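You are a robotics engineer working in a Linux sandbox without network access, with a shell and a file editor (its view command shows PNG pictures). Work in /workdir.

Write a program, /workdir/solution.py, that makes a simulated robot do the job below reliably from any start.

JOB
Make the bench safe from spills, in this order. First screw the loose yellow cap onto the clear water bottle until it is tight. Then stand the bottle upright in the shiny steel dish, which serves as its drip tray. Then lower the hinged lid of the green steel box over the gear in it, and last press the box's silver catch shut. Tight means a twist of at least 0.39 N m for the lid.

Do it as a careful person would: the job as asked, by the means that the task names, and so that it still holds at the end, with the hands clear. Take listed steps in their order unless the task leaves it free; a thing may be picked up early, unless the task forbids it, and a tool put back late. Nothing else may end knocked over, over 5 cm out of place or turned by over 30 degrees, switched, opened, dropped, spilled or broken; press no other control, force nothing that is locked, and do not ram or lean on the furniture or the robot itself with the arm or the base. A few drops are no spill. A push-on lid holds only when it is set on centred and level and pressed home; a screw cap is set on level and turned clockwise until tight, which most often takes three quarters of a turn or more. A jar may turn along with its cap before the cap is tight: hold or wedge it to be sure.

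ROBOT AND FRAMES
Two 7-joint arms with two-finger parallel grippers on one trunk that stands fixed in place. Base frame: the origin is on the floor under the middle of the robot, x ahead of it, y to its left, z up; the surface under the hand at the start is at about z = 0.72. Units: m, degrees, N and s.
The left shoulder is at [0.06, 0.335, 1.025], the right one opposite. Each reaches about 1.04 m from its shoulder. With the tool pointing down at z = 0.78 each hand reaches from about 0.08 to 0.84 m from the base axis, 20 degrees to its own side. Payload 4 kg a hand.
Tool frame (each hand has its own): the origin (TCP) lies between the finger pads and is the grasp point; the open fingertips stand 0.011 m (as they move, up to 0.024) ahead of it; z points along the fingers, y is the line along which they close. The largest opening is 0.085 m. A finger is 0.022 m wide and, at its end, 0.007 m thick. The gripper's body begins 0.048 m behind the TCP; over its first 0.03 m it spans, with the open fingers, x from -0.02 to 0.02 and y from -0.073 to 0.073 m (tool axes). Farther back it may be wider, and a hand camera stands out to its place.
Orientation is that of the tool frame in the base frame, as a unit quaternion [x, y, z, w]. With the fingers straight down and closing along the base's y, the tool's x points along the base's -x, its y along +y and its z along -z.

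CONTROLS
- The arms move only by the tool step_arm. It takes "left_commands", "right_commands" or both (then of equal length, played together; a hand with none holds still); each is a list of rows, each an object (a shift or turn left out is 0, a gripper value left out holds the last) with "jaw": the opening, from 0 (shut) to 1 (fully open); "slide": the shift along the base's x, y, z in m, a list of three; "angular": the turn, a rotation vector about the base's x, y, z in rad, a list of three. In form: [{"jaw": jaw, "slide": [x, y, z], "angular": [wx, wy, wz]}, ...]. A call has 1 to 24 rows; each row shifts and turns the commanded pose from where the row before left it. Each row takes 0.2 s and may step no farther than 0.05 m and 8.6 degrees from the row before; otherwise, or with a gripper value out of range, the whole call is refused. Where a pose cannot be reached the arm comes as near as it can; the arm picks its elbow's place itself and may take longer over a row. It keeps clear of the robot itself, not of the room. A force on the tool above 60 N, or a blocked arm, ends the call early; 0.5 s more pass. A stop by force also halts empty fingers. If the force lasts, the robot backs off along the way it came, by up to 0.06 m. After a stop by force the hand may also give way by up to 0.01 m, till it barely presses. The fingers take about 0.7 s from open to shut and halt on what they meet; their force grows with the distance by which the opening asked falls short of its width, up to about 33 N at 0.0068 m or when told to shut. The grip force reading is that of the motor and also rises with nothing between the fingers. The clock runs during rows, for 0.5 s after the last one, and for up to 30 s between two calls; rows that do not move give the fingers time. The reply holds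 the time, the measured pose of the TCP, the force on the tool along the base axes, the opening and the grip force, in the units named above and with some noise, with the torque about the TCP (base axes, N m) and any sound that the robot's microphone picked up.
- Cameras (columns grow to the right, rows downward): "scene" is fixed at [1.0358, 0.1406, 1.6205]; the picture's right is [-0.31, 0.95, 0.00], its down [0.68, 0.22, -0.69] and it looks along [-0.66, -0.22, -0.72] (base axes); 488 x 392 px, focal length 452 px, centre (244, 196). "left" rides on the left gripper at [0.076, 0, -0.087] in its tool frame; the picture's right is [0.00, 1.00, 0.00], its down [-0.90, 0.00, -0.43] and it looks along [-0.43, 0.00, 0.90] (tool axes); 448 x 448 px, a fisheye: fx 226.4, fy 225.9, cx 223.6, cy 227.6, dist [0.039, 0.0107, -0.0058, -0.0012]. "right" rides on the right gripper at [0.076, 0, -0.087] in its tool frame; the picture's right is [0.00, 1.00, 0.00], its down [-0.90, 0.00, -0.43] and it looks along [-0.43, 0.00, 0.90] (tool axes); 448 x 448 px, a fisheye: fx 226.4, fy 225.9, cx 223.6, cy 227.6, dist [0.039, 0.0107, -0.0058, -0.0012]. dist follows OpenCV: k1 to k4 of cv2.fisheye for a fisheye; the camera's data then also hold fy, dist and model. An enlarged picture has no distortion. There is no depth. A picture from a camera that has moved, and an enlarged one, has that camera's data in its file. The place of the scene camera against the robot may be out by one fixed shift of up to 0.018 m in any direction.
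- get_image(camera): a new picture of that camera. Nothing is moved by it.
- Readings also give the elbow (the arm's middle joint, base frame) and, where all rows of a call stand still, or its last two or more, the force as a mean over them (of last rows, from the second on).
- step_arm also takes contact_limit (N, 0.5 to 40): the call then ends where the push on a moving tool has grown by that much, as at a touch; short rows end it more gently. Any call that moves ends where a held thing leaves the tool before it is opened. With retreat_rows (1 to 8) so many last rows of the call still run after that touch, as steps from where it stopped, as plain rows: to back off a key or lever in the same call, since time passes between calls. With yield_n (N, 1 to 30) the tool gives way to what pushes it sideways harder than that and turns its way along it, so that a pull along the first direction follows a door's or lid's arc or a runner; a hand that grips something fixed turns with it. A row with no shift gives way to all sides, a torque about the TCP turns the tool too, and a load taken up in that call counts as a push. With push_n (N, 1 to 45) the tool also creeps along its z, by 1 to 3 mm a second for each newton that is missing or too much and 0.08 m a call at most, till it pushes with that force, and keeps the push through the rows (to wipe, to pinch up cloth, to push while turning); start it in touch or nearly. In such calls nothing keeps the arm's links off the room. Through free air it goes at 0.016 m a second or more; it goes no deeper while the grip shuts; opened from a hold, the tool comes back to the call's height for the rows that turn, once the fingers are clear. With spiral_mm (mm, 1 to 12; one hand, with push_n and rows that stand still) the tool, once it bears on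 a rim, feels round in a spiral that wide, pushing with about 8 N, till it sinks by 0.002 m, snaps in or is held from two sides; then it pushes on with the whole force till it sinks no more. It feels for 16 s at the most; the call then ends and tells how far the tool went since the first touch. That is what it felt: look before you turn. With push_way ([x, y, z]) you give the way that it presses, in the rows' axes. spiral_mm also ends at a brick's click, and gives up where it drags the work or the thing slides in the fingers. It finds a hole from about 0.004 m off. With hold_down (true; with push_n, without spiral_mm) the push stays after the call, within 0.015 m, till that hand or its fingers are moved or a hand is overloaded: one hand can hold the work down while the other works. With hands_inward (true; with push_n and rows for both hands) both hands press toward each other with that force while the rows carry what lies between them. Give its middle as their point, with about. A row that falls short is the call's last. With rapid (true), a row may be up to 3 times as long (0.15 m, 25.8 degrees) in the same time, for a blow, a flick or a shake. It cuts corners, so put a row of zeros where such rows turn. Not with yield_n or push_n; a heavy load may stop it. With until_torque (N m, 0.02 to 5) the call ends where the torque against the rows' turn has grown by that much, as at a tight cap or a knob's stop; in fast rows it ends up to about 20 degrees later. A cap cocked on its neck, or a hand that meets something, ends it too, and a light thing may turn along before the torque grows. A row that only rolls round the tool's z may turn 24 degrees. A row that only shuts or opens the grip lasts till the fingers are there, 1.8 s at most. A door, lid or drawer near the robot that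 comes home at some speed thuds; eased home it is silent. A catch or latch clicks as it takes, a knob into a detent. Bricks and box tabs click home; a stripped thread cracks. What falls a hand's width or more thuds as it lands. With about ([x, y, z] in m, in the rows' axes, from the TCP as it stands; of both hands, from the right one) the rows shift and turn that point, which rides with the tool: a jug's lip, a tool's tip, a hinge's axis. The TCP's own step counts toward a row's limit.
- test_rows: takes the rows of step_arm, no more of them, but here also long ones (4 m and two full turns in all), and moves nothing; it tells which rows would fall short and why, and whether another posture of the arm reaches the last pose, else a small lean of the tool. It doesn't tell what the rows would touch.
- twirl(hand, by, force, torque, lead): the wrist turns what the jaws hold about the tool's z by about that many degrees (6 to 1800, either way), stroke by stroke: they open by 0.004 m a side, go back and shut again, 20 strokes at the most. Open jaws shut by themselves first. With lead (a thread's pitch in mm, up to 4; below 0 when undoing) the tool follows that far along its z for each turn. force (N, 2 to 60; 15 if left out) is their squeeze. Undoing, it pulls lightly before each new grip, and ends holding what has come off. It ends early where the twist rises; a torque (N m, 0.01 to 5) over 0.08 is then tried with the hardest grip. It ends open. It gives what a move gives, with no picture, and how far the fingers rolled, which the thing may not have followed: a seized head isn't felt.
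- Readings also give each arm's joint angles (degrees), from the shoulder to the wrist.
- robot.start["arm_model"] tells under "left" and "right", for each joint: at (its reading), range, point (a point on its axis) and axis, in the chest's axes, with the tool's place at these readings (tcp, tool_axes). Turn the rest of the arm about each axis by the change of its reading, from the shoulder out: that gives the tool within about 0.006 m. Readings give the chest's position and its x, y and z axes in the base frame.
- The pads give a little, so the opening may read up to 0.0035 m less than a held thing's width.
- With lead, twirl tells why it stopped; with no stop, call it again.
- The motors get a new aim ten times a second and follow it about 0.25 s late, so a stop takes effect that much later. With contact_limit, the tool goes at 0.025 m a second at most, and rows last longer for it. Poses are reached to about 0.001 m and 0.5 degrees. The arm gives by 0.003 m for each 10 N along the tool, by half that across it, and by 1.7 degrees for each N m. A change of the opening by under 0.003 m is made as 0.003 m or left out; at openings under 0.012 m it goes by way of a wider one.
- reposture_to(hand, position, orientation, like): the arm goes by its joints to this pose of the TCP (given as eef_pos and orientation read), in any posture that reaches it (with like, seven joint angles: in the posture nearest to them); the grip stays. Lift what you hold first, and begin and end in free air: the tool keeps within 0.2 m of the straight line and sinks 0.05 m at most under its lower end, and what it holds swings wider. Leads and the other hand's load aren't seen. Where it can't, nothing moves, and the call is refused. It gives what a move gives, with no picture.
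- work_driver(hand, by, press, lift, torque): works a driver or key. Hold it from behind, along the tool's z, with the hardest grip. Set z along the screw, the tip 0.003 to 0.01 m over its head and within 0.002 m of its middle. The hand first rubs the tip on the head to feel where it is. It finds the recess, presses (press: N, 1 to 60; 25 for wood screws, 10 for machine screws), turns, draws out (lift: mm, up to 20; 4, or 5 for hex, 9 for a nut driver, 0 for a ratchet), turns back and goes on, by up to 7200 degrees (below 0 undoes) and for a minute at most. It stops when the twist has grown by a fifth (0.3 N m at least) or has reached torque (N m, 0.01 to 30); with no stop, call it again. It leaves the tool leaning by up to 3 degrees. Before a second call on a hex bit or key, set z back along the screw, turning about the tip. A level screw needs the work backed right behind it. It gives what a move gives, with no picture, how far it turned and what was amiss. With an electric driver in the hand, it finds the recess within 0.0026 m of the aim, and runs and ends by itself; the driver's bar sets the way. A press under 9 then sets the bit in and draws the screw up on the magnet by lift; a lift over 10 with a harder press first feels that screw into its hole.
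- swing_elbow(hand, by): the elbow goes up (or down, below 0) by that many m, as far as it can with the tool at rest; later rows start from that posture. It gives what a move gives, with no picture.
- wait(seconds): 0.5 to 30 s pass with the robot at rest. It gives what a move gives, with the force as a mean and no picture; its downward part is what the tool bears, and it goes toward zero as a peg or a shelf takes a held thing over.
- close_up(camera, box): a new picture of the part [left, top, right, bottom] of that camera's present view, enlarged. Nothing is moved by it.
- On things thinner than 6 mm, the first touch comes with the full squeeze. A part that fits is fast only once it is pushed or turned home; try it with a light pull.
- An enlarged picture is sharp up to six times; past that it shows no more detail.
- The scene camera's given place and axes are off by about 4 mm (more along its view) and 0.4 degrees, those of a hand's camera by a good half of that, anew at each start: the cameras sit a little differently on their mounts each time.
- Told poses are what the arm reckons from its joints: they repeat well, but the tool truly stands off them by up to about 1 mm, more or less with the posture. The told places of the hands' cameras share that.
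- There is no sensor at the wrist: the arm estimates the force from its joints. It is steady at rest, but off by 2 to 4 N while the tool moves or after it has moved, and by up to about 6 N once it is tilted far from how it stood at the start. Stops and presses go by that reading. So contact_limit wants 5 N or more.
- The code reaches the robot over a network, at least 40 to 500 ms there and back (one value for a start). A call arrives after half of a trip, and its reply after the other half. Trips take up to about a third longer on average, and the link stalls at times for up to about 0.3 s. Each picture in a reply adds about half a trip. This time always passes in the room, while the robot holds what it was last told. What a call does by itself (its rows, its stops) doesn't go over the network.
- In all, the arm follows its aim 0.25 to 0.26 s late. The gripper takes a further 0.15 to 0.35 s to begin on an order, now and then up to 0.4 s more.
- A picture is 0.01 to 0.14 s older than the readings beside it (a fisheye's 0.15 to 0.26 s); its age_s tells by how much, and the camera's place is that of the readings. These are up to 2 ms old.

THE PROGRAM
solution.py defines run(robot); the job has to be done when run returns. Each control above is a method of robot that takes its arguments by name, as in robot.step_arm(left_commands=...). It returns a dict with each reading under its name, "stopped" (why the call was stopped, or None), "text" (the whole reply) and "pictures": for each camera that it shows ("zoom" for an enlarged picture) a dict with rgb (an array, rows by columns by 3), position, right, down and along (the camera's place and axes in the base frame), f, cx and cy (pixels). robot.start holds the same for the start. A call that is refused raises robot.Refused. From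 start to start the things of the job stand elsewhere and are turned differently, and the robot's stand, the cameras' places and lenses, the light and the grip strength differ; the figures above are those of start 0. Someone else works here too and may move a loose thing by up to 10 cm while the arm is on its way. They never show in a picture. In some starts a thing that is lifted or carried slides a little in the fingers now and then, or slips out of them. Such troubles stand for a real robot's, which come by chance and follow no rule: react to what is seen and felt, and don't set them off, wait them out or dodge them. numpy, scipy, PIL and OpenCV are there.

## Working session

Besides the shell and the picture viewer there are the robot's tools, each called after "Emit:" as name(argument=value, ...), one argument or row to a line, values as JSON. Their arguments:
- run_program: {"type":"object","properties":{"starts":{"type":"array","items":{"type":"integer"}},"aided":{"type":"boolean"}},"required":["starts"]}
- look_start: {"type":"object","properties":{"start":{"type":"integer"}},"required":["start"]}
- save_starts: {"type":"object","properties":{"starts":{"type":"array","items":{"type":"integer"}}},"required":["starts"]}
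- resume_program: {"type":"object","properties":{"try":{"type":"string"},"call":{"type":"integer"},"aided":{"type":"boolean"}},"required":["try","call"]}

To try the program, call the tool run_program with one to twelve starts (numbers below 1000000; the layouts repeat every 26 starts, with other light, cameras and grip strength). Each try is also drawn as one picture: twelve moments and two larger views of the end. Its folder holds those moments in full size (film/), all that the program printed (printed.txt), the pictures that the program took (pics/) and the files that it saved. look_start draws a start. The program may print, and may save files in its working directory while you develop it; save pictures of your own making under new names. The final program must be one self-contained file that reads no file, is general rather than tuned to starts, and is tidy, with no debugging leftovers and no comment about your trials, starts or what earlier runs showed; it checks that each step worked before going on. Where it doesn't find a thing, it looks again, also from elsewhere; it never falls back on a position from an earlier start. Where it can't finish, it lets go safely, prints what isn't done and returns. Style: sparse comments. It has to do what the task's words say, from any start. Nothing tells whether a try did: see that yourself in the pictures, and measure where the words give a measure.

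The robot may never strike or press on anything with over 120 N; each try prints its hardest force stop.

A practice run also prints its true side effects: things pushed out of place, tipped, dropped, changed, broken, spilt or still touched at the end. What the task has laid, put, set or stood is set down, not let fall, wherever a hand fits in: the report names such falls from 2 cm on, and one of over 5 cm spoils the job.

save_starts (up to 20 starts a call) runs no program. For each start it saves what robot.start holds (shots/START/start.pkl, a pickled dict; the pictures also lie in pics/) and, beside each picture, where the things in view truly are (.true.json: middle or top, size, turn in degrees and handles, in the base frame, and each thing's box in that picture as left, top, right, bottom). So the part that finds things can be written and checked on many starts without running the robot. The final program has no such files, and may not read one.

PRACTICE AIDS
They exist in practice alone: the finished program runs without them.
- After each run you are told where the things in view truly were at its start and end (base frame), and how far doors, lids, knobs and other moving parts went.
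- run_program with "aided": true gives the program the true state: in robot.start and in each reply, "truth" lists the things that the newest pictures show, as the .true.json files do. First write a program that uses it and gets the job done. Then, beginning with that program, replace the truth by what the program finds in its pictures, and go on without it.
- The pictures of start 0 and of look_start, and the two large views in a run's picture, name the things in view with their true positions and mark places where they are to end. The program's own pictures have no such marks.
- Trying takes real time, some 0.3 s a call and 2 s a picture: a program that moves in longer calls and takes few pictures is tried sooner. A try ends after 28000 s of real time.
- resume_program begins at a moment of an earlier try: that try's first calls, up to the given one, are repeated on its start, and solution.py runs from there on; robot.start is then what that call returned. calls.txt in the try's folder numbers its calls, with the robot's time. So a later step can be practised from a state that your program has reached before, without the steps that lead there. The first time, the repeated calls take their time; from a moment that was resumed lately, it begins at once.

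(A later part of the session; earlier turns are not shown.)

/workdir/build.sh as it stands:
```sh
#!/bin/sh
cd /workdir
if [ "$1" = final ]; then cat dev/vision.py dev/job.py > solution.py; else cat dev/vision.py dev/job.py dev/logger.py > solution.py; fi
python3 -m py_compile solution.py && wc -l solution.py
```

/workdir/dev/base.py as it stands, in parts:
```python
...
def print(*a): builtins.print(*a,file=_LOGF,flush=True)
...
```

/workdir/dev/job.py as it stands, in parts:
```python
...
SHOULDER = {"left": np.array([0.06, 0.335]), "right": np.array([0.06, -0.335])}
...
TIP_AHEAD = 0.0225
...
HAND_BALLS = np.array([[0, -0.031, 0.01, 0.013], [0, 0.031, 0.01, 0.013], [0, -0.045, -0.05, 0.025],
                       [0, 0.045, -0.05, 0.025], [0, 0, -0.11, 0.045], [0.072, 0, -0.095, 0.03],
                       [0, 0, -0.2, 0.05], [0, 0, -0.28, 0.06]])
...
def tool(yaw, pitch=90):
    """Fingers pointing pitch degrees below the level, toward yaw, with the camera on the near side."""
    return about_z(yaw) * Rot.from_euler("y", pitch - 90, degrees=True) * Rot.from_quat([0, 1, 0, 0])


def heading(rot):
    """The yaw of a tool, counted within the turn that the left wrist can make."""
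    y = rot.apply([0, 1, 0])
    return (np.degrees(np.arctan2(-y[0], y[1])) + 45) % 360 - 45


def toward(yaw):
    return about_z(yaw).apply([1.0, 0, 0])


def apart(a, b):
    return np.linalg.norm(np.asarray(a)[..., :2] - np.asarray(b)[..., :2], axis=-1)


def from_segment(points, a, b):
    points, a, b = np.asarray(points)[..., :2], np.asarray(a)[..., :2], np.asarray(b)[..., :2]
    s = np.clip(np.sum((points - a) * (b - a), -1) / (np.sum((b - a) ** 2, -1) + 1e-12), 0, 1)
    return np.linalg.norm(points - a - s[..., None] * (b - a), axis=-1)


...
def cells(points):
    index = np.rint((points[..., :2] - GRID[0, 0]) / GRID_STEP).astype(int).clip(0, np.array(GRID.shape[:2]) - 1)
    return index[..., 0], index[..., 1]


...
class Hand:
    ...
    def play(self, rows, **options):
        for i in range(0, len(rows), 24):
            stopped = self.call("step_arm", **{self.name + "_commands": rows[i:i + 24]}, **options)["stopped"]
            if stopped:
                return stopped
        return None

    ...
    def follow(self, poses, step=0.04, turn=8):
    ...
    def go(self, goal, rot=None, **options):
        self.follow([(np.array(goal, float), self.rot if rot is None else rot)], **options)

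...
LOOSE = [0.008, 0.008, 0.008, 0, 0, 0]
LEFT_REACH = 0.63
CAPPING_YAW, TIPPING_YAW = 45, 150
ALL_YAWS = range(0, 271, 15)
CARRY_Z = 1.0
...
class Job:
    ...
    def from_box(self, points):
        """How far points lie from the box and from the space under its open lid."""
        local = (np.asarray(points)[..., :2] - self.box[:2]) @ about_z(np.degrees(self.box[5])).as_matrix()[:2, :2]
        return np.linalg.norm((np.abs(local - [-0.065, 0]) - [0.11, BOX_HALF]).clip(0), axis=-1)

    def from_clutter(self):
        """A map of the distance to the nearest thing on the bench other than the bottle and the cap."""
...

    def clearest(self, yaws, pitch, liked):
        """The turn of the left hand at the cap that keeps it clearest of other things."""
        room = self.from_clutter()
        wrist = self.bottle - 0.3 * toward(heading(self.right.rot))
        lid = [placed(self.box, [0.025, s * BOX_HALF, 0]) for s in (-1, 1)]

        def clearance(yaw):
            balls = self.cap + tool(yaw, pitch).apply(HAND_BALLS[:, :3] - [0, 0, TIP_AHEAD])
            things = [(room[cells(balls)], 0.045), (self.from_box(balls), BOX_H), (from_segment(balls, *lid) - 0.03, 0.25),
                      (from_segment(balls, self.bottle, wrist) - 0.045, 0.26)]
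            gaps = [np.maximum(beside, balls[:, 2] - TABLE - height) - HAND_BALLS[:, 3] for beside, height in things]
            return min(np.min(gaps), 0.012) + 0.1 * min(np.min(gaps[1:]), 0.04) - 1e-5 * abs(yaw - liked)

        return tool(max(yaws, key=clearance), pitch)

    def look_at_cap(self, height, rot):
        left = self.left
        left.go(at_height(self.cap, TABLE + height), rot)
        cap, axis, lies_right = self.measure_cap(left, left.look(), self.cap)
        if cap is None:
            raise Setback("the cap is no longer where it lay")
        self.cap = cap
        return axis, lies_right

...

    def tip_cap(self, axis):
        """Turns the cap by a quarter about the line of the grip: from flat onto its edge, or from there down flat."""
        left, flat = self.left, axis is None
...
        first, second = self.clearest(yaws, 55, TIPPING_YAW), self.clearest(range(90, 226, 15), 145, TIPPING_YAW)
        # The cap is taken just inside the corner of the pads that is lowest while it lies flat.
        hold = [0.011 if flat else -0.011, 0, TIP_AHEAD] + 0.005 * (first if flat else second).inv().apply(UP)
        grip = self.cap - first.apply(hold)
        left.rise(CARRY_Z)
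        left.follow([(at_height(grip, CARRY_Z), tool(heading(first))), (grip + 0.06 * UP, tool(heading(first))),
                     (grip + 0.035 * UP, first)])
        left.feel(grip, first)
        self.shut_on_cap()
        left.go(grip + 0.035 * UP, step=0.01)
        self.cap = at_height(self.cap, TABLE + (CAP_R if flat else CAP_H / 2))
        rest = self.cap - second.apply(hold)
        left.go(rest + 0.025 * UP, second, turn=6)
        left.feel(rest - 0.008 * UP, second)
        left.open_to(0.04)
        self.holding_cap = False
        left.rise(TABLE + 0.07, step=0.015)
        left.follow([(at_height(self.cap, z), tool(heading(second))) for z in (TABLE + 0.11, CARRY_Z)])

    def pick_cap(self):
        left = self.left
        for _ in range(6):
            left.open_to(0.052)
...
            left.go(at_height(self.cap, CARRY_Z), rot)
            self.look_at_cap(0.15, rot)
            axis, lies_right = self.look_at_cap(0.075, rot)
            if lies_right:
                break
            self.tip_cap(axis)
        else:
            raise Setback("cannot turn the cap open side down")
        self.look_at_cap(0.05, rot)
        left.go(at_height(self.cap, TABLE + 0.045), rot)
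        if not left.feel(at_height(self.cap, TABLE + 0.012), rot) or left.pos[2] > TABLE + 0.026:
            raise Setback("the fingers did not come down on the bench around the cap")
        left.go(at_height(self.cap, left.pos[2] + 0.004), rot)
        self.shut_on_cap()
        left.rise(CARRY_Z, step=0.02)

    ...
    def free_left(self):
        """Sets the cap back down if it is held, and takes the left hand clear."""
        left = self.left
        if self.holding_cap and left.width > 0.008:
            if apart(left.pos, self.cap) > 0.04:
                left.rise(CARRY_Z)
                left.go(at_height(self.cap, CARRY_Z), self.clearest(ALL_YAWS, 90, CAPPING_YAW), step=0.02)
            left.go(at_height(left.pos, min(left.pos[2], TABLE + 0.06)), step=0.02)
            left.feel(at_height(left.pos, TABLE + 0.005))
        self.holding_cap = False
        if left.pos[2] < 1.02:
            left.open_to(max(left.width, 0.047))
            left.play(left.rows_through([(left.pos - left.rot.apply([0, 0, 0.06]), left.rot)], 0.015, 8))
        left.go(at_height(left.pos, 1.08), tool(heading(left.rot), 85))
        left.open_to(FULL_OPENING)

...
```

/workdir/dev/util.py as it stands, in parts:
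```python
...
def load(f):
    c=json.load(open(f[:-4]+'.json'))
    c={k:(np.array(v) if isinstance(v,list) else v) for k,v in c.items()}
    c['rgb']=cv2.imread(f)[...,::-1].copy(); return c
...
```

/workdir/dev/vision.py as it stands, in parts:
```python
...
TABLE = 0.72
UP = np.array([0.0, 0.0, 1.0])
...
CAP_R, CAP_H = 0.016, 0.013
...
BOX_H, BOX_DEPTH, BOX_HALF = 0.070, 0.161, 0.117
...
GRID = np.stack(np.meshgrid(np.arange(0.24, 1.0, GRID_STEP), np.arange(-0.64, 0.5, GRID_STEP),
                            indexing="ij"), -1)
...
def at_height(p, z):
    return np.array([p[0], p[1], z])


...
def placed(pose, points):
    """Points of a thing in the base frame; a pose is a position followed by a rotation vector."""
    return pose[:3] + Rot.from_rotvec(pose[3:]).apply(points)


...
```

```bash
cd /workdir; awk '/pick_cap/{f=1} /seat_cap/{f=0} f' runs/022_start17/dev.txt | sed 's/step_arm //; s/the force on the tool changed by as much as was asked.*/touch/; s/pick_cap\///' | cut -c1-170; grep -c . runs/022_start17/dev.txt; python3 - <<'E'
import pickle
L=pickle.load(open('/workdir/runs/022_start17/log.pkl','rb'))
print([(i,e['tag'][-12:]) for i,e in enumerate(L) if 'pick_cap' in e['tag']])
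E
```

```text
CALL 43 pick_cap left t 297.1 [0.4515, -0.1581, 1.001] w 0.0521 F [0.3, -0.9, -0.6] j [51, 48, -1, 41, 2, 91, 83] 
CALL 44 pick_cap left t 299.0 [0.4656, 0.0063, 1.0005] w 0.0521 F [0.9, -0.5, 0.2] j [38, 31, -2, 73, 1, 76, 96] 
CALL 45 look_at_cap left t 300.6 [0.4663, 0.0057, 0.8696] w 0.0521 F [0.1, -0.8, 0.9] j [37, 38, -3, 86, 2, 56, 95] 
FIT look_at_cap/measure_cap 24 yellow [0.465  0.0034 0.7292] d [-0.7 -3.   2.7] rot [0. 0. 0.] q 1.00
CALL 48 look_at_cap left t 302.7 [0.4651, 0.0051, 0.7944] w 0.0521 F [-0.2, 0.7, -0.2] j [38, 45, -2, 90, 1, 46, 96] 
FIT look_at_cap/measure_cap 26 yellow [0.4653 0.0032 0.7284] d [-0.3 -0.8  1.9] rot [0. 0. 0.] q 1.00
CALL 51 tip_cap left t 305.7 [0.4653, 0.005, 1.0011] w 0.0521 F [1.4, 1.3, -1.6] j [37, 31, -2, 73, 1, 76, 96] 
CALL 52 tip_cap left t 311.3 [0.4703, 0.0027, 0.7896] w 0.0521 F [1.1, -0.6, -1.5] j [42, 60, 18, 63, -21, 81, -8] 
CALL 53 tip_cap left t 312.5 [0.4706, 0.0031, 0.7809] w 0.0521 F [1.4, 0.7, 0.1] j [37, 72, 16, 40, -23, 103, -11] 
CALL 54 tip_cap left t 316.9 [0.4706, 0.003, 0.7458] w 0.0521 F [1.7, 2.0, -0.2] j [37, 76, 15, 40, -23, 100, -11] 
CALL 55 tip_cap/shut_on_cap left t 319.0 [0.4707, 0.003, 0.746] w 0.0315 F [1.0, 1.8, -0.5] j [37, 75, 15, 40, -23, 100, -11] 
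CALL 56 tip_cap left t 320.5 [0.4697, 0.003, 0.7817] w 0.0315 F [1.5, 1.3, -2.0] j [37, 72, 15, 41, -22, 103, -11] 
CALL 57 tip_cap left t 324.3 [0.4467, 0.0091, 0.7662] w 0.0315 F [-0.5, 0.8, 3.7] j [75, 59, 20, 135, -33, -53, -25] 
CALL 58 tip_cap left t 328.0 [0.4475, 0.009, 0.7424] w 0.0315 F [-1.3, -0.8, 4.1] j [75, 63, 18, 133, -34, -55, -27] EXTRA ["stopped in row 15 (left hand): touch
CALL 59 tip_cap left t 329.4 [0.4476, 0.0089, 0.7423] w 0.0403 F [-1.0, -0.9, 3.5] j [75, 63, 18, 133, -34, -55, -27] 
CALL 60 tip_cap left t 331.0 [0.4468, 0.0096, 0.7894] w 0.0403 F [0.2, 1.4, 2.4] j [76, 54, 20, 136, -34, -50, -22] 
CALL 61 tip_cap left t 334.6 [0.466, 0.0031, 1.0009] w 0.0403 F [0.4, -0.3, -0.1] j [50, 31, 20, 74, -10, 76, -16] 
CALL 62 pick_cap left t 336.0 [0.4658, 0.0033, 1.0007] w 0.0524 F [0.7, 0.0, 0.5] j [50, 31, 20, 74, -10, 76, -16] 
CALL 63 pick_cap left t 340.1 [0.4662, 0.0027, 1.0008] w 0.0524 F [1.1, 1.0, 0.4] j [34, 31, -8, 73, 4, 76, 93] 
CALL 64 look_at_cap left t 341.6 [0.465, 0.0046, 0.8701] w 0.0524 F [0.6, 0.9, 0.7] j [35, 39, -7, 86, 5, 56, 92] 
TRUE lid [467.0, 7.0, 736.0, 90.0]
FIT look_at_cap/measure_cap 28 yellow [0.4654 0.0099 0.7293] d [-2.9  3.6  2.8] rot [0. 0. 0.] q 0.29
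FIT look_at_cap/measure_cap 28 yellow [0.4645 0.007  0.7366] d [-1.5  3.1  0.6] rot [-14.3   0.    0. ] q 0.85
FIT look_at_cap/measure_cap 28 yellow [0.4645 0.0071 0.7364] d [-1.5  3.2  0.4] rot [15.6 -0.   0. ] q 0.85
FIT look_at_cap/measure_cap 28 yellow [0.4645 0.0071 0.7364] d [-1.5  3.2  0.4] rot [45.5  0.  -0. ] q 0.85
FIT look_at_cap/measure_cap 28 yellow [0.4619 0.0082 0.7344] d [-4.1  4.3 -1.6] rot [57.4 -0.  -0. ] q 0.34
FIT look_at_cap/measure_cap 28 yellow [ 4.706e-01 -2.000e-04  7.357e-01] d [ 4.6 -4.1 -0.3] rot [ 3.2 -0.   0. ] q 0.23
FIT look_at_cap/measure_cap 28 yellow [0.466  0.0074 0.7347] d [ 0.   3.5 -1.3] rot [-44.2   0.   -0. ] q 0.95
CALL 67 look_at_cap left t 344.1 [0.4658, 0.0069, 0.794] w 0.0524 F [-0.3, 1.6, 0.4] j [34, 45, -7, 90, 6, 46, 92] 
FIT look_at_cap/measure_cap 30 yellow [0.4653 0.0097 0.7318] d [-3.8 -0.9  5.3] rot [0. 0. 0.] q 0.33
FIT look_at_cap/measure_cap 30 yellow [0.4647 0.0072 0.7353] d [-1.   0.2 -0.7] rot [-13.9   0.    0. ] q 0.85
FIT look_at_cap/measure_cap 30 yellow [0.4648 0.0073 0.7351] d [-0.9  0.3 -0.9] rot [15.9 -0.   0. ] q 0.88
FIT look_at_cap/measure_cap 30 yellow [0.4648 0.0073 0.7351] d [-0.9  0.3 -0.9] rot [45.9 -0.   0. ] q 0.87
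FIT look_at_cap/measure_cap 30 yellow [0.4635 0.0073 0.7343] d [-2.2  0.2 -1.7] rot [38.1  0.  -0. ] q 0.26
FIT look_at_cap/measure_cap 30 yellow [0.4603 0.0104 0.7366] d [-5.4  3.3  0.6] rot [9.9 0.  0. ] q 0.29
FIT look_at_cap/measure_cap 30 yellow [0.4663 0.0074 0.7342] d [ 0.6  0.4 -1.8] rot [-43.5  -0.    0. ] q 0.95
CALL 70 tip_cap left t 347.3 [0.4657, 0.0069, 1.0011] w 0.0524 F [-0.3, 1.0, -1.3] j [33, 31, -9, 74, 4, 76, 93] 
CALL 71 tip_cap left t 352.9 [0.4828, 0.0025, 0.7917] w 0.0524 F [0.2, 0.2, 1.2] j [39, 60, 13, 60, -17, 82, -10] 
CALL 72 tip_cap left t 354.2 [0.4821, 0.0019, 0.7818] w 0.0524 F [1.0, 0.8, -0.2] j [34, 74, 8, 35, -16, 105, -14] 
CALL 73 tip_cap left t 358.4 [0.4823, 0.0018, 0.7476] w 0.0524 F [0.5, 2.2, -0.8] j [34, 77, 8, 35, -16, 102, -13] 
CALL 74 tip_cap/shut_on_cap left t 360.5 [0.4824, 0.0016, 0.7482] w 0.0315 F [0.4, 1.5, -0.5] j [34, 77, 8, 35, -16, 102, -13] 
CALL 75 tip_cap left t 362.2 [0.4821, 0.0031, 0.7829] w 0.0315 F [1.2, 1.8, -0.4] j [34, 74, 7, 35, -16, 106, -14] 
CALL 76 tip_cap left t 367.0 [0.453, 0.0063, 0.7683] w 0.0315 F [0.4, 0.2, 2.3] j [98, 66, 43, 124, -48, -21, -33] 
CALL 77 tip_cap left t 371.1 [0.4529, 0.0063, 0.7432] w 0.0315 F [1.4, 0.6, 3.8] j [96, 69, 41, 123, -49, -23, -35] EXTRA ["stopped in row 16 (left hand): touch
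CALL 78 tip_cap left t 372.4 [0.4528, 0.0065, 0.7432] w 0.0403 F [1.3, 0.9, 3.1] j [96, 69, 41, 123, -49, -23, -35] 
CALL 79 tip_cap left t 374.4 [0.4526, 0.0065, 0.7901] w 0.0403 F [0.2, -0.1, 2.6] j [96, 60, 41, 125, -56, -23, -21] 
CALL 80 tip_cap left t 377.8 [0.4659, 0.0069, 1.0005] w 0.0403 F [0.0, 0.4, 0.8] j [57, 33, 33, 74, -18, 78, -24] 
CALL 81 pick_cap left t 379.2 [0.466, 0.0068, 1.0001] w 0.0524 F [-0.1, 0.4, 0.6] j [57, 33, 33, 74, -18, 78, -24] 
CALL 82 pick_cap left t 383.4 [0.4661, 0.0074, 0.9995] w 0.0524 F [-0.1, 0.4, -0.5] j [40, 31, 2, 74, -1, 76, 97] 
CALL 83 look_at_cap left t 385.0 [0.4664, 0.0055, 0.8702] w 0.0524 F [-0.5, -0.5, 0.0] j [40, 38, 3, 86, -3, 56, 99] 
TRUE lid [465.0, 7.0, 726.0, 0.0]
FIT look_at_cap/measure_cap 32 yellow [0.464  0.0068 0.7263] d [-1.6  0.1 -0.2] rot [0. 0. 0.] q 1.00
CALL 86 look_at_cap left t 387.3 [0.4629, 0.0068, 0.7948] w 0.0524 F [-0.4, -0.4, 0.0] j [40, 44, 2, 91, -2, 45, 98] 
FIT look_at_cap/measure_cap 34 yellow [0.4643 0.0066 0.7262] d [ 0.3 -0.1 -0.3] rot [0. 0. 0.] q 1.00
CALL 89 look_at_cap left t 389.1 [0.4651, 0.0068, 0.7702] w 0.0524 F [0.6, -0.8, 0.1] j [40, 47, 2, 91, -2, 42, 98] 
FIT look_at_cap/measure_cap 36 yellow [0.4643 0.0066 0.7264] d [ 0.1  0.  -0.1] rot [0. 0. 0.] q 1.00
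CALL 92 pick_cap left t 391.0 [0.464, 0.0058, 0.7649] w 0.0524 F [0.8, -0.5, 2.1] j [40, 47, 2, 91, -2, 42, 98] 
CALL 93 pick_cap left t 395.2 [0.4643, 0.0059, 0.7405] w 0.0524 F [0.8, -0.1, 0.9] j [40, 50, 2, 92, -2, 38, 98] EXTRA ["stopped in row 17 (left hand): touch
CALL 94 pick_cap left t 396.3 [0.464, 0.0065, 0.7446] w 0.0524 F [-0.7, 2.0, -0.8] j [40, 50, 2, 92, -2, 39, 98] 
CALL 95 shut_on_cap left t 397.9 [0.4637, 0.0067, 0.7443] w 0.0312 F [-0.6, 2.0, -1.1] j [40, 50, 2, 92, -2, 39, 98] 
CALL 96 pick_cap left t 401.3 [0.4638, 0.0073, 1.0008] w 0.0312 F [0.2, 0.4, -1.6] j [39, 30, 1, 74, 0, 76, 97] 
178
[(23, '/look_at_cap'), (24, 'ure_cap_zoom'), (25, '/look_at_cap'), (26, 'ure_cap_zoom'), (27, '/look_at_cap'), (28, 'ure_cap_zoom'), (29, '/look_at_cap'), (30, 'ure_cap_zoom'), (31, '/look_at_cap'), (32, 'ure_cap_zoom'), (33, '/look_at_cap'), (34, 'ure_cap_zoom'), (35, '/look_at_cap'), (36, 'ure_cap_zoom')]
```

```bash
cd /workdir; python3 - <<'E'
s=open('dev/job.py').read()
a=s.index("    def clearest(self"); b=s.index("    def look_at_cap(self")
s=s[:a]+'''    def clearest(self, yaws, pitches, liked):
        """The yaw that keeps the left hand at the cap within reach and clearest of other things, at all these pitches."""
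        room = self.from_clutter()
        right_wrist = self.bottle - 0.3 * toward(heading(self.right.rot))
        lid = [placed(self.box, [0.025, s * BOX_HALF, 0]) for s in (-1, 1)]

        def clearance(yaw, pitch):
            balls = self.cap + tool(yaw, pitch).apply(HAND_BALLS[:, :3] - [0, 0, TIP_AHEAD])
            things = [(room[cells(balls)], 0.045), (self.from_box(balls), BOX_H),
                      (from_segment(balls, *lid) - 0.03, 0.25),
                      (from_segment(balls, self.bottle, right_wrist) - 0.045, 0.26)]
            gaps = [np.maximum(beside, balls[:, 2] - TABLE - height) - HAND_BALLS[:, 3] for beside, height in things]
            spare = WRIST_REACH - apart(balls[-1], SHOULDER["left"])
            return min(np.min(gaps), spare, 0.012) + 0.1 * min(np.min(gaps[1:]), 0.04) - 1e-5 * abs(yaw - liked)

        return max(yaws, key=lambda yaw: min(clearance(yaw, pitch) for pitch in pitches))

'''+s[b:]
a=s.index("    def tip_cap(self"); b=s.index("        # The cap is taken just inside")
s=s[:a]+'''    def tipping_spot(self):
        cost = apart(GRID, self.cap) + 20 * sum(lack.clip(0) for lack in (
            0.05 - self.from_clutter(), apart(GRID, SHOULDER["left"]) - 0.5, 0.1 - self.from_box(GRID),
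            0.15 - apart(GRID, self.bottle), GRID[..., 1] - self.box[1]))
        return GRID[np.unravel_index(cost.argmin(), cost.shape)]

    def tip_cap(self, axis):
        """Turns the cap by a quarter about the line of the grip: from flat onto its edge, or from there down flat."""
        left, flat, start = self.left, axis is None, self.cap
        yaws = ALL_YAWS if flat else [(axis + half + 45) % 360 - 45 for half in (0, 180)]
        first = tool(self.clearest(yaws, TIPPING_PITCHES[:1], TIPPING_YAW), TIPPING_PITCHES[0])
        self.cap = at_height(self.tipping_spot(), TABLE + (CAP_R if flat else CAP_H / 2))
        second = tool(self.clearest(range(105, 211, 15), TIPPING_PITCHES, TIPPING_YAW), TIPPING_PITCHES[1])
'''+s[b:]
s=s.replace("        grip = self.cap - first.apply(hold)\n","        grip, rest = start - first.apply(hold), self.cap - second.apply(hold)\n")
s=s.replace('''        self.cap = at_height(self.cap, TABLE + (CAP_R if flat else CAP_H / 2))
        rest = self.cap - second.apply(hold)
        left.go(rest + 0.025 * UP, second, turn=6)
''','''        if abs(heading(first) - heading(second)) > 20 or apart(grip, rest) > 0.06:
            left.follow([(grip + 0.07 * UP, tool(heading(first))), (at_height(grip, CARRY_Z), tool(heading(first))),
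                         (at_height(rest, CARRY_Z), tool(heading(second))), (rest + 0.07 * UP, tool(heading(second)))],
                        step=0.025)
        left.go(rest + 0.025 * UP, second, turn=6)
''')
s=s.replace("rot = self.clearest(ALL_YAWS, 90, CAPPING_YAW)","rot = tool(self.clearest(ALL_YAWS, [90], CAPPING_YAW))")
s=s.replace("self.clearest(ALL_YAWS, 90, CAPPING_YAW), step","tool(self.clearest(ALL_YAWS, [90], CAPPING_YAW)), step")
s=s.replace("CAPPING_YAW, TIPPING_YAW = 45, 150\n","CAPPING_YAW = 45\nTIPPING_YAW, TIPPING_PITCHES = 165, (55, 145)\n")
s=s.replace("LEFT_REACH = 0.63\n","LEFT_REACH, WRIST_REACH = 0.63, 0.7\n")
open('dev/job.py','w').write(s)
E
./build.sh
```

```text
1202 solution.py
```

Emit:
run_program(
  starts=[21,22,23,24,25,26,34],
  aided=true,
)

```text
start 21: the program ran to its end; ended at 814 s after 497 calls; force stops 0; side effects: none; picture: runs/023_start21/film.png
truly, at the start (base frame, m): water bottle middle [0.686, -0.154, 0.826], turned -11.0 degrees; steel parts dish middle [0.477, -0.236, 0.741], turned -67.0 degrees; battery box lid middle [0.546, 0.251, 0.87], turned to 105.0 degrees (shut 0.0, open 105.0); battery box catch middle [0.353, 0.246, 0.799], turned to 90.0 degrees (shut 0.0, open 90.0); lid middle [0.42, 0.0, 0.726], turned -90.0 degrees; purple flight battery middle [0.601, 0.032, 0.733], turned -4.0 degrees; orange flight battery middle [0.601, 0.098, 0.733], turned 1.0 degrees; dual charger current roller middle [0.452, 0.262, 0.754], turned to -0.0 degrees (shut 0.0, open 360.0); green steel battery box middle [0.434, 0.25, 0.757], turned -90.0 degrees
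truly, at the end (base frame, m): water bottle middle [0.475, -0.235, 0.84], turned 28.0 degrees; steel parts dish middle [0.477, -0.236, 0.741], turned -67.0 degrees; battery box lid middle [0.438, 0.252, 0.792], turned to -0.0 degrees (shut 0.0, open 105.0); battery box catch middle [0.357, 0.251, 0.799], turned to -0.0 degrees (shut 0.0, open 90.0); lid middle [0.475, -0.235, 0.944], turned -5.0 degrees; green steel battery box middle [0.434, 0.251, 0.757], turned -90.0 degrees; hex key middle [0.6, -0.48, 0.722], turned 0.0 degrees; blue flight battery middle [0.601, 0.228, 0.733], turned 3.0 degrees; sponge middle [0.585, 0.35, 0.736]; green flight battery middle [0.601, 0.162, 0.733], turned -2.0 degrees; mug middle [0.585, 0.46, 0.767], turned 30.0 degrees; orange flight battery middle [0.601, 0.098, 0.733], turned 1.0 degrees; kitchen scale middle [0.38, -0.6, 0.729], turned -90.0 degrees; pliers middle [0.567, -0.632, 0.728], turned -85.0 degrees
truly, parts that move: battery box lid turns from 0 (shut) to 105 (open) degrees: 105 at the start, -0 to 105 on the way, -0 at the end; battery box catch turns from 0 (shut) to 90 (open) degrees: 90 at the start, -0 to 90 on the way, -0 at the end; dual charger current roller turns from 0 (shut) to 360 (open) degrees: -0 at the start, -0 to -0 on the way, -0 at the end; dual charger start key slides from 0 (shut) to 2 (open) mm: -0 at the start, -0 to -0 on the way, -0 at the end; dual charger store key slides from 0 (shut) to 2 (open) mm: -0 at the start, -0 to -0 on the way, -0 at the end; battery checker socket slides from 0 (shut) to 0 (open) mm: -0 at the start, -0 to -0 on the way, -0 at the end; dual charger power inlet slides from 0 (shut) to 0 (open) mm: -0 at the start, -0 to -0 on the way, -0 at the end; kitchen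 scale tare button slides from 0 (shut) to 2 (open) mm: -0 at the start, -0 to -0 on the way, -0 at the end
Trying to screw the cap on: the cap does not go onto the neck
Trying to screw the cap on: the cap does not go onto the neck
Trying to screw the cap on: the cap does not go onto the neck
Done: the bottle is capped and in its dish, the box is shut and latched.

start 22: the program ran to its end; ended at 194 s after 133 calls; force stops 0; side effects: none; picture: runs/023_start22/film.png
truly, at the start (base frame, m): water bottle middle [0.808, -0.067, 0.826], turned 70.0 degrees; steel parts dish middle [0.504, -0.289, 0.741], turned 156.0 degrees; battery box lid middle [0.646, 0.251, 0.87], turned to 105.0 degrees (shut 0.0, open 105.0); battery box catch middle [0.453, 0.246, 0.799], turned to 90.0 degrees (shut 0.0, open 90.0); dual charger current roller middle [0.552, 0.262, 0.754], turned to -0.0 degrees (shut 0.0, open 360.0); green steel battery box middle [0.534, 0.25, 0.757], turned -90.0 degrees; black dual charger middle [0.538, 0.3, 0.739], turned -90.0 degrees; power bank middle [0.542, 0.19, 0.731], turned -90.0 degrees; lid middle [0.52, 0.0, 0.726], turned -90.0 degrees
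truly, at the end (base frame, m): water bottle middle [0.808, -0.067, 0.826], turned 70.0 degrees; steel parts dish middle [0.504, -0.289, 0.741], turned 156.0 degrees; battery box lid middle [0.646, 0.251, 0.87], turned to 105.0 degrees (shut 0.0, open 105.0); battery box catch middle [0.453, 0.246, 0.799], turned to 90.0 degrees (shut 0.0, open 90.0); dual charger store key middle [0.523, 0.262, 0.756], slid to -0.0 (shut 0.0, open 0.002); dual charger start key middle [0.533, 0.262, 0.756], slid to -0.0 (shut 0.0, open 0.002); dual charger current roller middle [0.552, 0.262, 0.754], turned to -0.0 degrees (shut 0.0, open 360.0); green steel battery box middle [0.534, 0.25, 0.757], turned -90.0 degrees; black dual charger middle [0.538, 0.3, 0.739], turned -90.0 degrees; dual charger power inlet middle [0.568, 0.28, 0.737], slid to -0.0 (shut 0.0, open 0.0); power bank middle [0.542, 0.19, 0.731], turned -90.0 degrees; purple battery lead middle [0.781, 0.033, 0.728]; purple flight battery middle [0.701, 0.032, 0.733], turned -4.0 degrees; purple battery plug middle [0.843, 0.022, 0.724], turned -107.0 degrees; red spare stub antenna middle [0.935, -0.108, 0.729], turned -166.0 degrees; red spare stub antenna middle [0.923, -0.155, 0.729], turned 169.0 degrees
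truly, parts that move: battery box lid turns from 0 (shut) to 105 (open) degrees: 105 at the start, 105 to 105 on the way, 105 at the end; battery box catch turns from 0 (shut) to 90 (open) degrees: 90 at the start, 90 to 90 on the way, 90 at the end; dual charger current roller turns from 0 (shut) to 360 (open) degrees: -0 at the start, -0 to -0 on the way, -0 at the end; battery checker socket slides from 0 (shut) to 0 (open) mm: -0 at the start, -0 to -0 on the way, -0 at the end; dual charger power inlet slides from 0 (shut) to 0 (open) mm: -0 at the start, -0 to -0 on the way, -0 at the end; dual charger store key slides from 0 (shut) to 2 (open) mm: -0 at the start, -0 to -0 on the way, -0 at the end; dual charger start key slides from 0 (shut) to 2 (open) mm: -0 at the start, -0 to -0 on the way, -0 at the end
Trying to screw the cap on: the right hand cannot reach [ 0.775 -0.072  1.1  ]
Trying to screw the cap on: the right hand cannot reach [ 0.774 -0.073  1.1  ]
Trying to screw the cap on: the right hand cannot reach [ 0.774 -0.073  1.1  ]
Trying to screw the cap on: the right hand cannot reach [ 0.772 -0.073  1.1  ]
Trying to screw the cap on: the right hand cannot reach [ 0.778 -0.069  1.1  ]
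Trying to screw the cap on: the right hand cannot reach [ 0.773 -0.072  1.1  ]
Not done: screw the cap on; stand the bottle in the dish; lower the box's lid; press the catch shut

start 23: the program ran to its end; ended at 182 s after 120 calls; force stops 0; side effects: none; picture: runs/023_start23/film.png
truly, at the start (base frame, m): water bottle middle [0.831, -0.192, 0.826], turned 166.0 degrees; steel parts dish middle [0.564, -0.25, 0.741], turned 60.0 degrees; battery box lid middle [0.646, 0.251, 0.87], turned to 105.0 degrees (shut 0.0, open 105.0); battery box catch middle [0.453, 0.246, 0.799], turned to 90.0 degrees (shut 0.0, open 90.0); dual charger current roller middle [0.552, 0.262, 0.754], turned to -0.0 degrees (shut 0.0, open 360.0); green steel battery box middle [0.534, 0.25, 0.757], turned -90.0 degrees; black dual charger middle [0.538, 0.3, 0.739], turned -90.0 degrees; power bank middle [0.542, 0.19, 0.731], turned -90.0 degrees
truly, at the end (base frame, m): water bottle middle [0.831, -0.192, 0.826], turned 166.0 degrees; steel parts dish middle [0.564, -0.25, 0.741], turned 60.0 degrees; battery box lid middle [0.646, 0.251, 0.87], turned to 105.0 degrees (shut 0.0, open 105.0); battery box catch middle [0.453, 0.246, 0.799], turned to 90.0 degrees (shut 0.0, open 90.0); dual charger current roller middle [0.552, 0.262, 0.754], turned to -0.0 degrees (shut 0.0, open 360.0); green steel battery box middle [0.534, 0.25, 0.757], turned -90.0 degrees; black dual charger middle [0.538, 0.3, 0.739], turned -90.0 degrees; power bank middle [0.542, 0.19, 0.731], turned -90.0 degrees; red spare stub antenna middle [0.923, -0.155, 0.729], turned 169.0 degrees; red spare stub antenna middle [0.935, -0.108, 0.729], turned -166.0 degrees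; blue flight battery middle [0.701, 0.228, 0.733], turned 3.0 degrees; grey wash bowl middle [0.863, -0.385, 0.747], turned -90.0 degrees; pink left-hand push-on propeller middle [0.975, -0.16, 0.725], turned -90.0 degrees; black small parts box middle [0.975, -0.136, 0.732], turned -90.0 degrees; sponge middle [0.685, 0.35, 0.736]; green flight battery middle [0.701, 0.162, 0.733], turned -2.0 degrees
truly, parts that move: battery box lid turns from 0 (shut) to 105 (open) degrees: 105 at the start, 105 to 105 on the way, 105 at the end; battery box catch turns from 0 (shut) to 90 (open) degrees: 90 at the start, 90 to 90 on the way, 90 at the end; dual charger current roller turns from 0 (shut) to 360 (open) degrees: -0 at the start, -0 to -0 on the way, -0 at the end; battery checker socket slides from 0 (shut) to 0 (open) mm: -0 at the start, -0 to -0 on the way, -0 at the end
Trying to screw the cap on: the right hand cannot reach [ 0.796 -0.193  1.1  ]
Trying to screw the cap on: the right hand cannot reach [ 0.796 -0.192  1.1  ]
Trying to screw the cap on: the right hand cannot reach [ 0.796 -0.193  1.1  ]
Trying to screw the cap on: the right hand cannot reach [ 0.796 -0.194  1.1  ]
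Trying to screw the cap on: the right hand cannot reach [ 0.796 -0.192  1.1  ]
Trying to screw the cap on: the right hand cannot reach [ 0.797 -0.194  1.1  ]
Not done: screw the cap on; stand the bottle in the dish; lower the box's lid; press the catch shut

start 24: the program ran to its end; ended at 415 s after 228 calls; force stops 0; side effects: none; picture: runs/023_start24/film.png
truly, at the start (base frame, m): water bottle middle [0.532, -0.317, 0.826], turned -179.0 degrees; steel parts dish middle [0.698, -0.132, 0.741], turned 67.0 degrees; battery box lid middle [0.646, 0.251, 0.87], turned to 105.0 degrees (shut 0.0, open 105.0); battery box catch middle [0.453, 0.246, 0.799], turned to 90.0 degrees (shut 0.0, open 90.0); lid middle [0.52, 0.0, 0.726], turned -90.0 degrees; green steel battery box middle [0.534, 0.25, 0.757], turned -90.0 degrees; power bank middle [0.542, 0.19, 0.731], turned -90.0 degrees; black dual charger middle [0.538, 0.3, 0.739], turned -90.0 degrees
truly, at the end (base frame, m): water bottle middle [0.699, -0.129, 0.84], turned 163.0 degrees; steel parts dish middle [0.698, -0.132, 0.741], turned 67.0 degrees; battery box lid middle [0.539, 0.252, 0.792], turned to -0.0 degrees (shut 0.0, open 105.0); battery box catch middle [0.458, 0.252, 0.799], turned to -0.0 degrees (shut 0.0, open 90.0); lid middle [0.699, -0.129, 0.944], turned -59.0 degrees; green steel battery box middle [0.535, 0.251, 0.757], turned -91.0 degrees; blue flight battery middle [0.701, 0.228, 0.733], turned 3.0 degrees; sponge middle [0.685, 0.35, 0.736]; purple flight battery middle [0.701, 0.032, 0.733], turned -4.0 degrees; green flight battery middle [0.701, 0.162, 0.733], turned -2.0 degrees; grey wash bowl middle [0.863, -0.385, 0.747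], turned -90.0 degrees; mug middle [0.685, 0.46, 0.767], turned 30.0 degrees; orange flight battery middle [0.701, 0.098, 0.733], turned 1.0 degrees; red spare stub antenna middle [0.923, -0.155, 0.729], turned 169.0 degrees; purple battery lead middle [0.781, 0.033, 0.728]; hex key middle [0.7, -0.48, 0.722], turned 0.0 degrees
truly, parts that move: battery box lid turns from 0 (shut) to 105 (open) degrees: 105 at the start, -0 to 105 on the way, -0 at the end; battery box catch turns from 0 (shut) to 90 (open) degrees: 90 at the start, -0 to 90 on the way, -0 at the end; dual charger current roller turns from 0 (shut) to 360 (open) degrees: -0 at the start, -0 to -0 on the way, -0 at the end; kitchen scale tare button slides from 0 (shut) to 2 (open) mm: -0 at the start, -0 to -0 on the way, -0 at the end; dual charger store key slides from 0 (shut) to 2 (open) mm: -0 at the start, -0 to -0 on the way, -0 at the end; dual charger start key slides from 0 (shut) to 2 (open) mm: -0 at the start, -0 to -0 on the way, -0 at the end; dual charger left socket slides from 0 (shut) to 0 (open) mm: -0 at the start, -0 to -0 on the way, -0 at the end; battery checker socket slides from 0 (shut) to 0 (open) mm: -0 at the start, -0 to -0 on the way, -0 at the end
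Trying to screw the cap on: the left hand was stopped in row 8 (left hand): the held thing left the tool; the commanded pose is now the measured one
Done: the bottle is capped and in its dish, the box is shut and latched.

start 25: the program ran to its end; ended at 244 s after 170 calls; force stops 0; side effects: none; picture: runs/023_start25/film.png
truly, at the start (base frame, m): water bottle middle [0.778, -0.158, 0.826], turned -57.0 degrees; steel parts dish middle [0.488, -0.434, 0.741], turned -156.0 degrees; battery box lid middle [0.595, 0.201, 0.87], turned to 105.0 degrees (shut 0.0, open 105.0); battery box catch middle [0.403, 0.196, 0.799], turned to 90.0 degrees (shut 0.0, open 90.0); black dual charger middle [0.488, 0.25, 0.739], turned -90.0 degrees; green steel battery box middle [0.484, 0.2, 0.757], turned -90.0 degrees; power bank middle [0.492, 0.14, 0.731], turned -90.0 degrees; mug middle [0.635, 0.41, 0.767], turned 30.0 degrees; sponge middle [0.635, 0.3, 0.736]; blue flight battery middle [0.651, 0.179, 0.733], turned 3.0 degrees; green flight battery middle [0.651, 0.113, 0.733], turned -2.0 degrees
truly, at the end (base frame, m): water bottle middle [0.49, -0.435, 0.84], turned -32.0 degrees; steel parts dish middle [0.488, -0.434, 0.741], turned -156.0 degrees; battery box lid middle [0.488, 0.201, 0.792], turned to -0.0 degrees (shut 0.0, open 105.0); battery box catch middle [0.407, 0.2, 0.799], turned to -0.0 degrees (shut 0.0, open 90.0); lid middle [0.49, -0.435, 0.944], turned -11.0 degrees; green steel battery box middle [0.484, 0.2, 0.757], turned -90.0 degrees; kitchen scale middle [0.43, -0.65, 0.729], turned -90.0 degrees; hex key middle [0.65, -0.53, 0.722], turned 0.0 degrees; blue flight battery middle [0.651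, 0.179, 0.733], turned 3.0 degrees; sponge middle [0.635, 0.3, 0.736]; green flight battery middle [0.651, 0.113, 0.733], turned -2.0 degrees; cross screwdriver middle [0.705, -0.63, 0.735], turned -92.0 degrees; mug middle [0.635, 0.41, 0.767], turned 30.0 degrees; orange flight battery middle [0.651, 0.048, 0.733], turned 1.0 degrees; nut driver middle [0.75, -0.635, 0.735], turned -87.0 degrees
truly, parts that move: battery box lid turns from 0 (shut) to 105 (open) degrees: 105 at the start, -0 to 105 on the way, -0 at the end; battery box catch turns from 0 (shut) to 90 (open) degrees: 90 at the start, -0 to 90 on the way, -0 at the end; dual charger current roller turns from 0 (shut) to 360 (open) degrees: -0 at the start, -0 to -0 on the way, -0 at the end; dual charger start key slides from 0 (shut) to 2 (open) mm: -0 at the start, -0 to -0 on the way, -0 at the end; dual charger store key slides from 0 (shut) to 2 (open) mm: -0 at the start, -0 to -0 on the way, -0 at the end; battery checker socket slides from 0 (shut) to 0 (open) mm: -0 at the start, -0 to -0 on the way, -0 at the end; dual charger right socket slides from 0 (shut) to 0 (open) mm: -0 at the start, -0 to -0 on the way, -0 at the end; kitchen scale tare button slides from 0 (shut) to 2 (open) mm: -0 at the start, -0 to -0 on the way, -0 at the end
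Done: the bottle is capped and in its dish, the box is shut and latched.

start 26: the program ran to its end; ended at 438 s after 284 calls; force stops 0; side effects: none; picture: runs/023_start26/film.png
truly, at the start (base frame, m): water bottle middle [0.72, -0.247, 0.826], turned 32.0 degrees; steel parts dish middle [0.468, -0.406, 0.741], turned -169.0 degrees; battery box lid middle [0.596, 0.201, 0.87], turned to 105.0 degrees (shut 0.0, open 105.0); battery box catch middle [0.403, 0.196, 0.799], turned to 90.0 degrees (shut 0.0, open 90.0); lid middle [0.47, -0.05, 0.726], turned -90.0 degrees
truly, at the end (base frame, m): water bottle middle [0.423, -0.176, 0.826], turned 104.0 degrees; steel parts dish middle [0.468, -0.406, 0.741], turned -169.0 degrees; battery box lid middle [0.596, 0.201, 0.87], turned to 105.0 degrees (shut 0.0, open 105.0); battery box catch middle [0.403, 0.196, 0.799], turned to 90.0 degrees (shut 0.0, open 90.0); lid middle [0.562, 0.023, 0.726], turned 49.0 degrees; power bank middle [0.492, 0.14, 0.731], turned -90.0 degrees; dual charger current roller middle [0.502, 0.212, 0.754], turned to -0.0 degrees (shut 0.0, open 360.0); green steel battery box middle [0.484, 0.2, 0.757], turned -90.0 degrees; purple flight battery middle [0.651, -0.018, 0.733], turned -4.0 degrees; orange flight battery middle [0.651, 0.048, 0.733], turned 1.0 degrees; dual charger right socket middle [0.459, 0.236, 0.737], slid to -0.0 (shut 0.0, open 0.0); green flight battery middle [0.651, 0.112, 0.733], turned -2.0 degrees; black dual charger middle [0.488, 0.25, 0.739], turned -90.0 degrees; dual charger left socket middle [0.459, 0.264, 0.737], slid to -0.0 (shut 0.0, open 0.0)
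truly, parts that move: battery box lid turns from 0 (shut) to 105 (open) degrees: 105 at the start, 105 to 105 on the way, 105 at the end; battery box catch turns from 0 (shut) to 90 (open) degrees: 90 at the start, 90 to 90 on the way, 90 at the end; dual charger current roller turns from 0 (shut) to 360 (open) degrees: -0 at the start, -0 to -0 on the way, -0 at the end; dual charger start key slides from 0 (shut) to 2 (open) mm: -0 at the start, -0 to -0 on the way, -0 at the end; dual charger store key slides from 0 (shut) to 2 (open) mm: -0 at the start, -0 to -0 on the way, -0 at the end; dual charger right socket slides from 0 (shut) to 0 (open) mm: -0 at the start, -0 to -0 on the way, -0 at the end; dual charger left socket slides from 0 (shut) to 0 (open) mm: -0 at the start, -0 to -0 on the way, -0 at the end
Trying to screw the cap on: the left hand was stopped in row 8 (left hand): the held thing left the tool; the commanded pose is now the measured one
Trying to screw the cap on: the left hand cannot reach [ 0.412 -0.02   1.   ]
Trying to take the left hand clear: the left hand cannot reach [ 0.408 -0.02   1.08 ]
Trying to screw the cap on: the left hand cannot reach [ 0.406 -0.019  1.08 ]
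Trying to take the left hand clear: the left hand cannot reach [ 0.403 -0.018  1.08 ]
Trying to screw the cap on: the left hand cannot reach [ 0.401 -0.018  1.08 ]
Trying to take the left hand clear: the left hand cannot reach [ 0.398 -0.018  1.08 ]
Trying to screw the cap on: the left hand cannot reach [ 0.396 -0.017  1.08 ]
Trying to take the left hand clear: the left hand cannot reach [ 0.395 -0.017  1.08 ]
Trying to screw the cap on: the left hand was stopped in row 13 (left hand): the held thing left the tool; the commanded pose is now the measured one
Not done: screw the cap on; stand the bottle in the dish; lower the box's lid; press the catch shut

start 34: the program ran to its end; ended at 231 s after 156 calls; force stops 0; side effects: none; picture: runs/023_start34/film.png
truly, at the start (base frame, m): water bottle middle [0.419, -0.081, 0.826], turned -63.0 degrees; steel parts dish middle [0.736, -0.2, 0.741], turned -115.0 degrees; battery box lid middle [0.596, 0.251, 0.87], turned to 105.0 degrees (shut 0.0, open 105.0); battery box catch middle [0.403, 0.246, 0.799], turned to 90.0 degrees (shut 0.0, open 90.0); black dual charger middle [0.488, 0.3, 0.739], turned -90.0 degrees; green steel battery box middle [0.484, 0.25, 0.757], turned -90.0 degrees; power bank middle [0.492, 0.19, 0.731], turned -90.0 degrees; mug middle [0.635, 0.46, 0.767], turned 30.0 degrees; sponge middle [0.635, 0.35, 0.736]
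truly, at the end (base frame, m): water bottle middle [0.738, -0.202, 0.84], turned -142.0 degrees; steel parts dish middle [0.736, -0.2, 0.741], turned -115.0 degrees; battery box lid middle [0.488, 0.251, 0.792], turned to -0.0 degrees (shut 0.0, open 105.0); battery box catch middle [0.407, 0.25, 0.799], turned to -0.0 degrees (shut 0.0, open 90.0); lid middle [0.738, -0.202, 0.944], turned -38.0 degrees; green steel battery box middle [0.484, 0.25, 0.757], turned -90.0 degrees; grey wash bowl middle [0.813, -0.385, 0.747], turned -90.0 degrees; hex key middle [0.65, -0.48, 0.722], turned 0.0 degrees; blue flight battery middle [0.651, 0.228, 0.733], turned 3.0 degrees; red spare stub antenna middle [0.873, -0.155, 0.729], turned 169.0 degrees; sponge middle [0.635, 0.35, 0.736]; green flight battery middle [0.651, 0.162, 0.733], turned -2.0 degrees; mug middle [0.635, 0.46, 0.767], turned 30.0 degrees; orange flight battery middle [0.651, 0.098, 0.733], turned 1.0 degrees; pink left-hand push-on propeller middle [0.925, -0.16, 0.725], turned -90.0 degrees; cross screwdriver middle [0.705, -0.58, 0.735], turned -92.0 degrees
truly, parts that move: battery box lid turns from 0 (shut) to 105 (open) degrees: 105 at the start, -0 to 105 on the way, -0 at the end; battery box catch turns from 0 (shut) to 90 (open) degrees: 90 at the start, -0 to 90 on the way, -0 at the end; dual charger current roller turns from 0 (shut) to 360 (open) degrees: -0 at the start, -0 to -0 on the way, -0 at the end; dual charger start key slides from 0 (shut) to 2 (open) mm: -0 at the start, -0 to -0 on the way, -0 at the end; dual charger store key slides from 0 (shut) to 2 (open) mm: -0 at the start, -0 to -0 on the way, -0 at the end; dual charger right socket slides from 0 (shut) to 0 (open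) mm: -0 at the start, -0 to -0 on the way, -0 at the end; open drone battery socket slides from 0 (shut) to 0 (open) mm: -0 at the start, -0 to -0 on the way, -0 at the end; power station switch turns from -18 (shut) to 18 (open) degrees: -18 at the start, -18 to -18 on the way, -18 at the end
Done: the bottle is capped and in its dish, the box is shut and latched.
```

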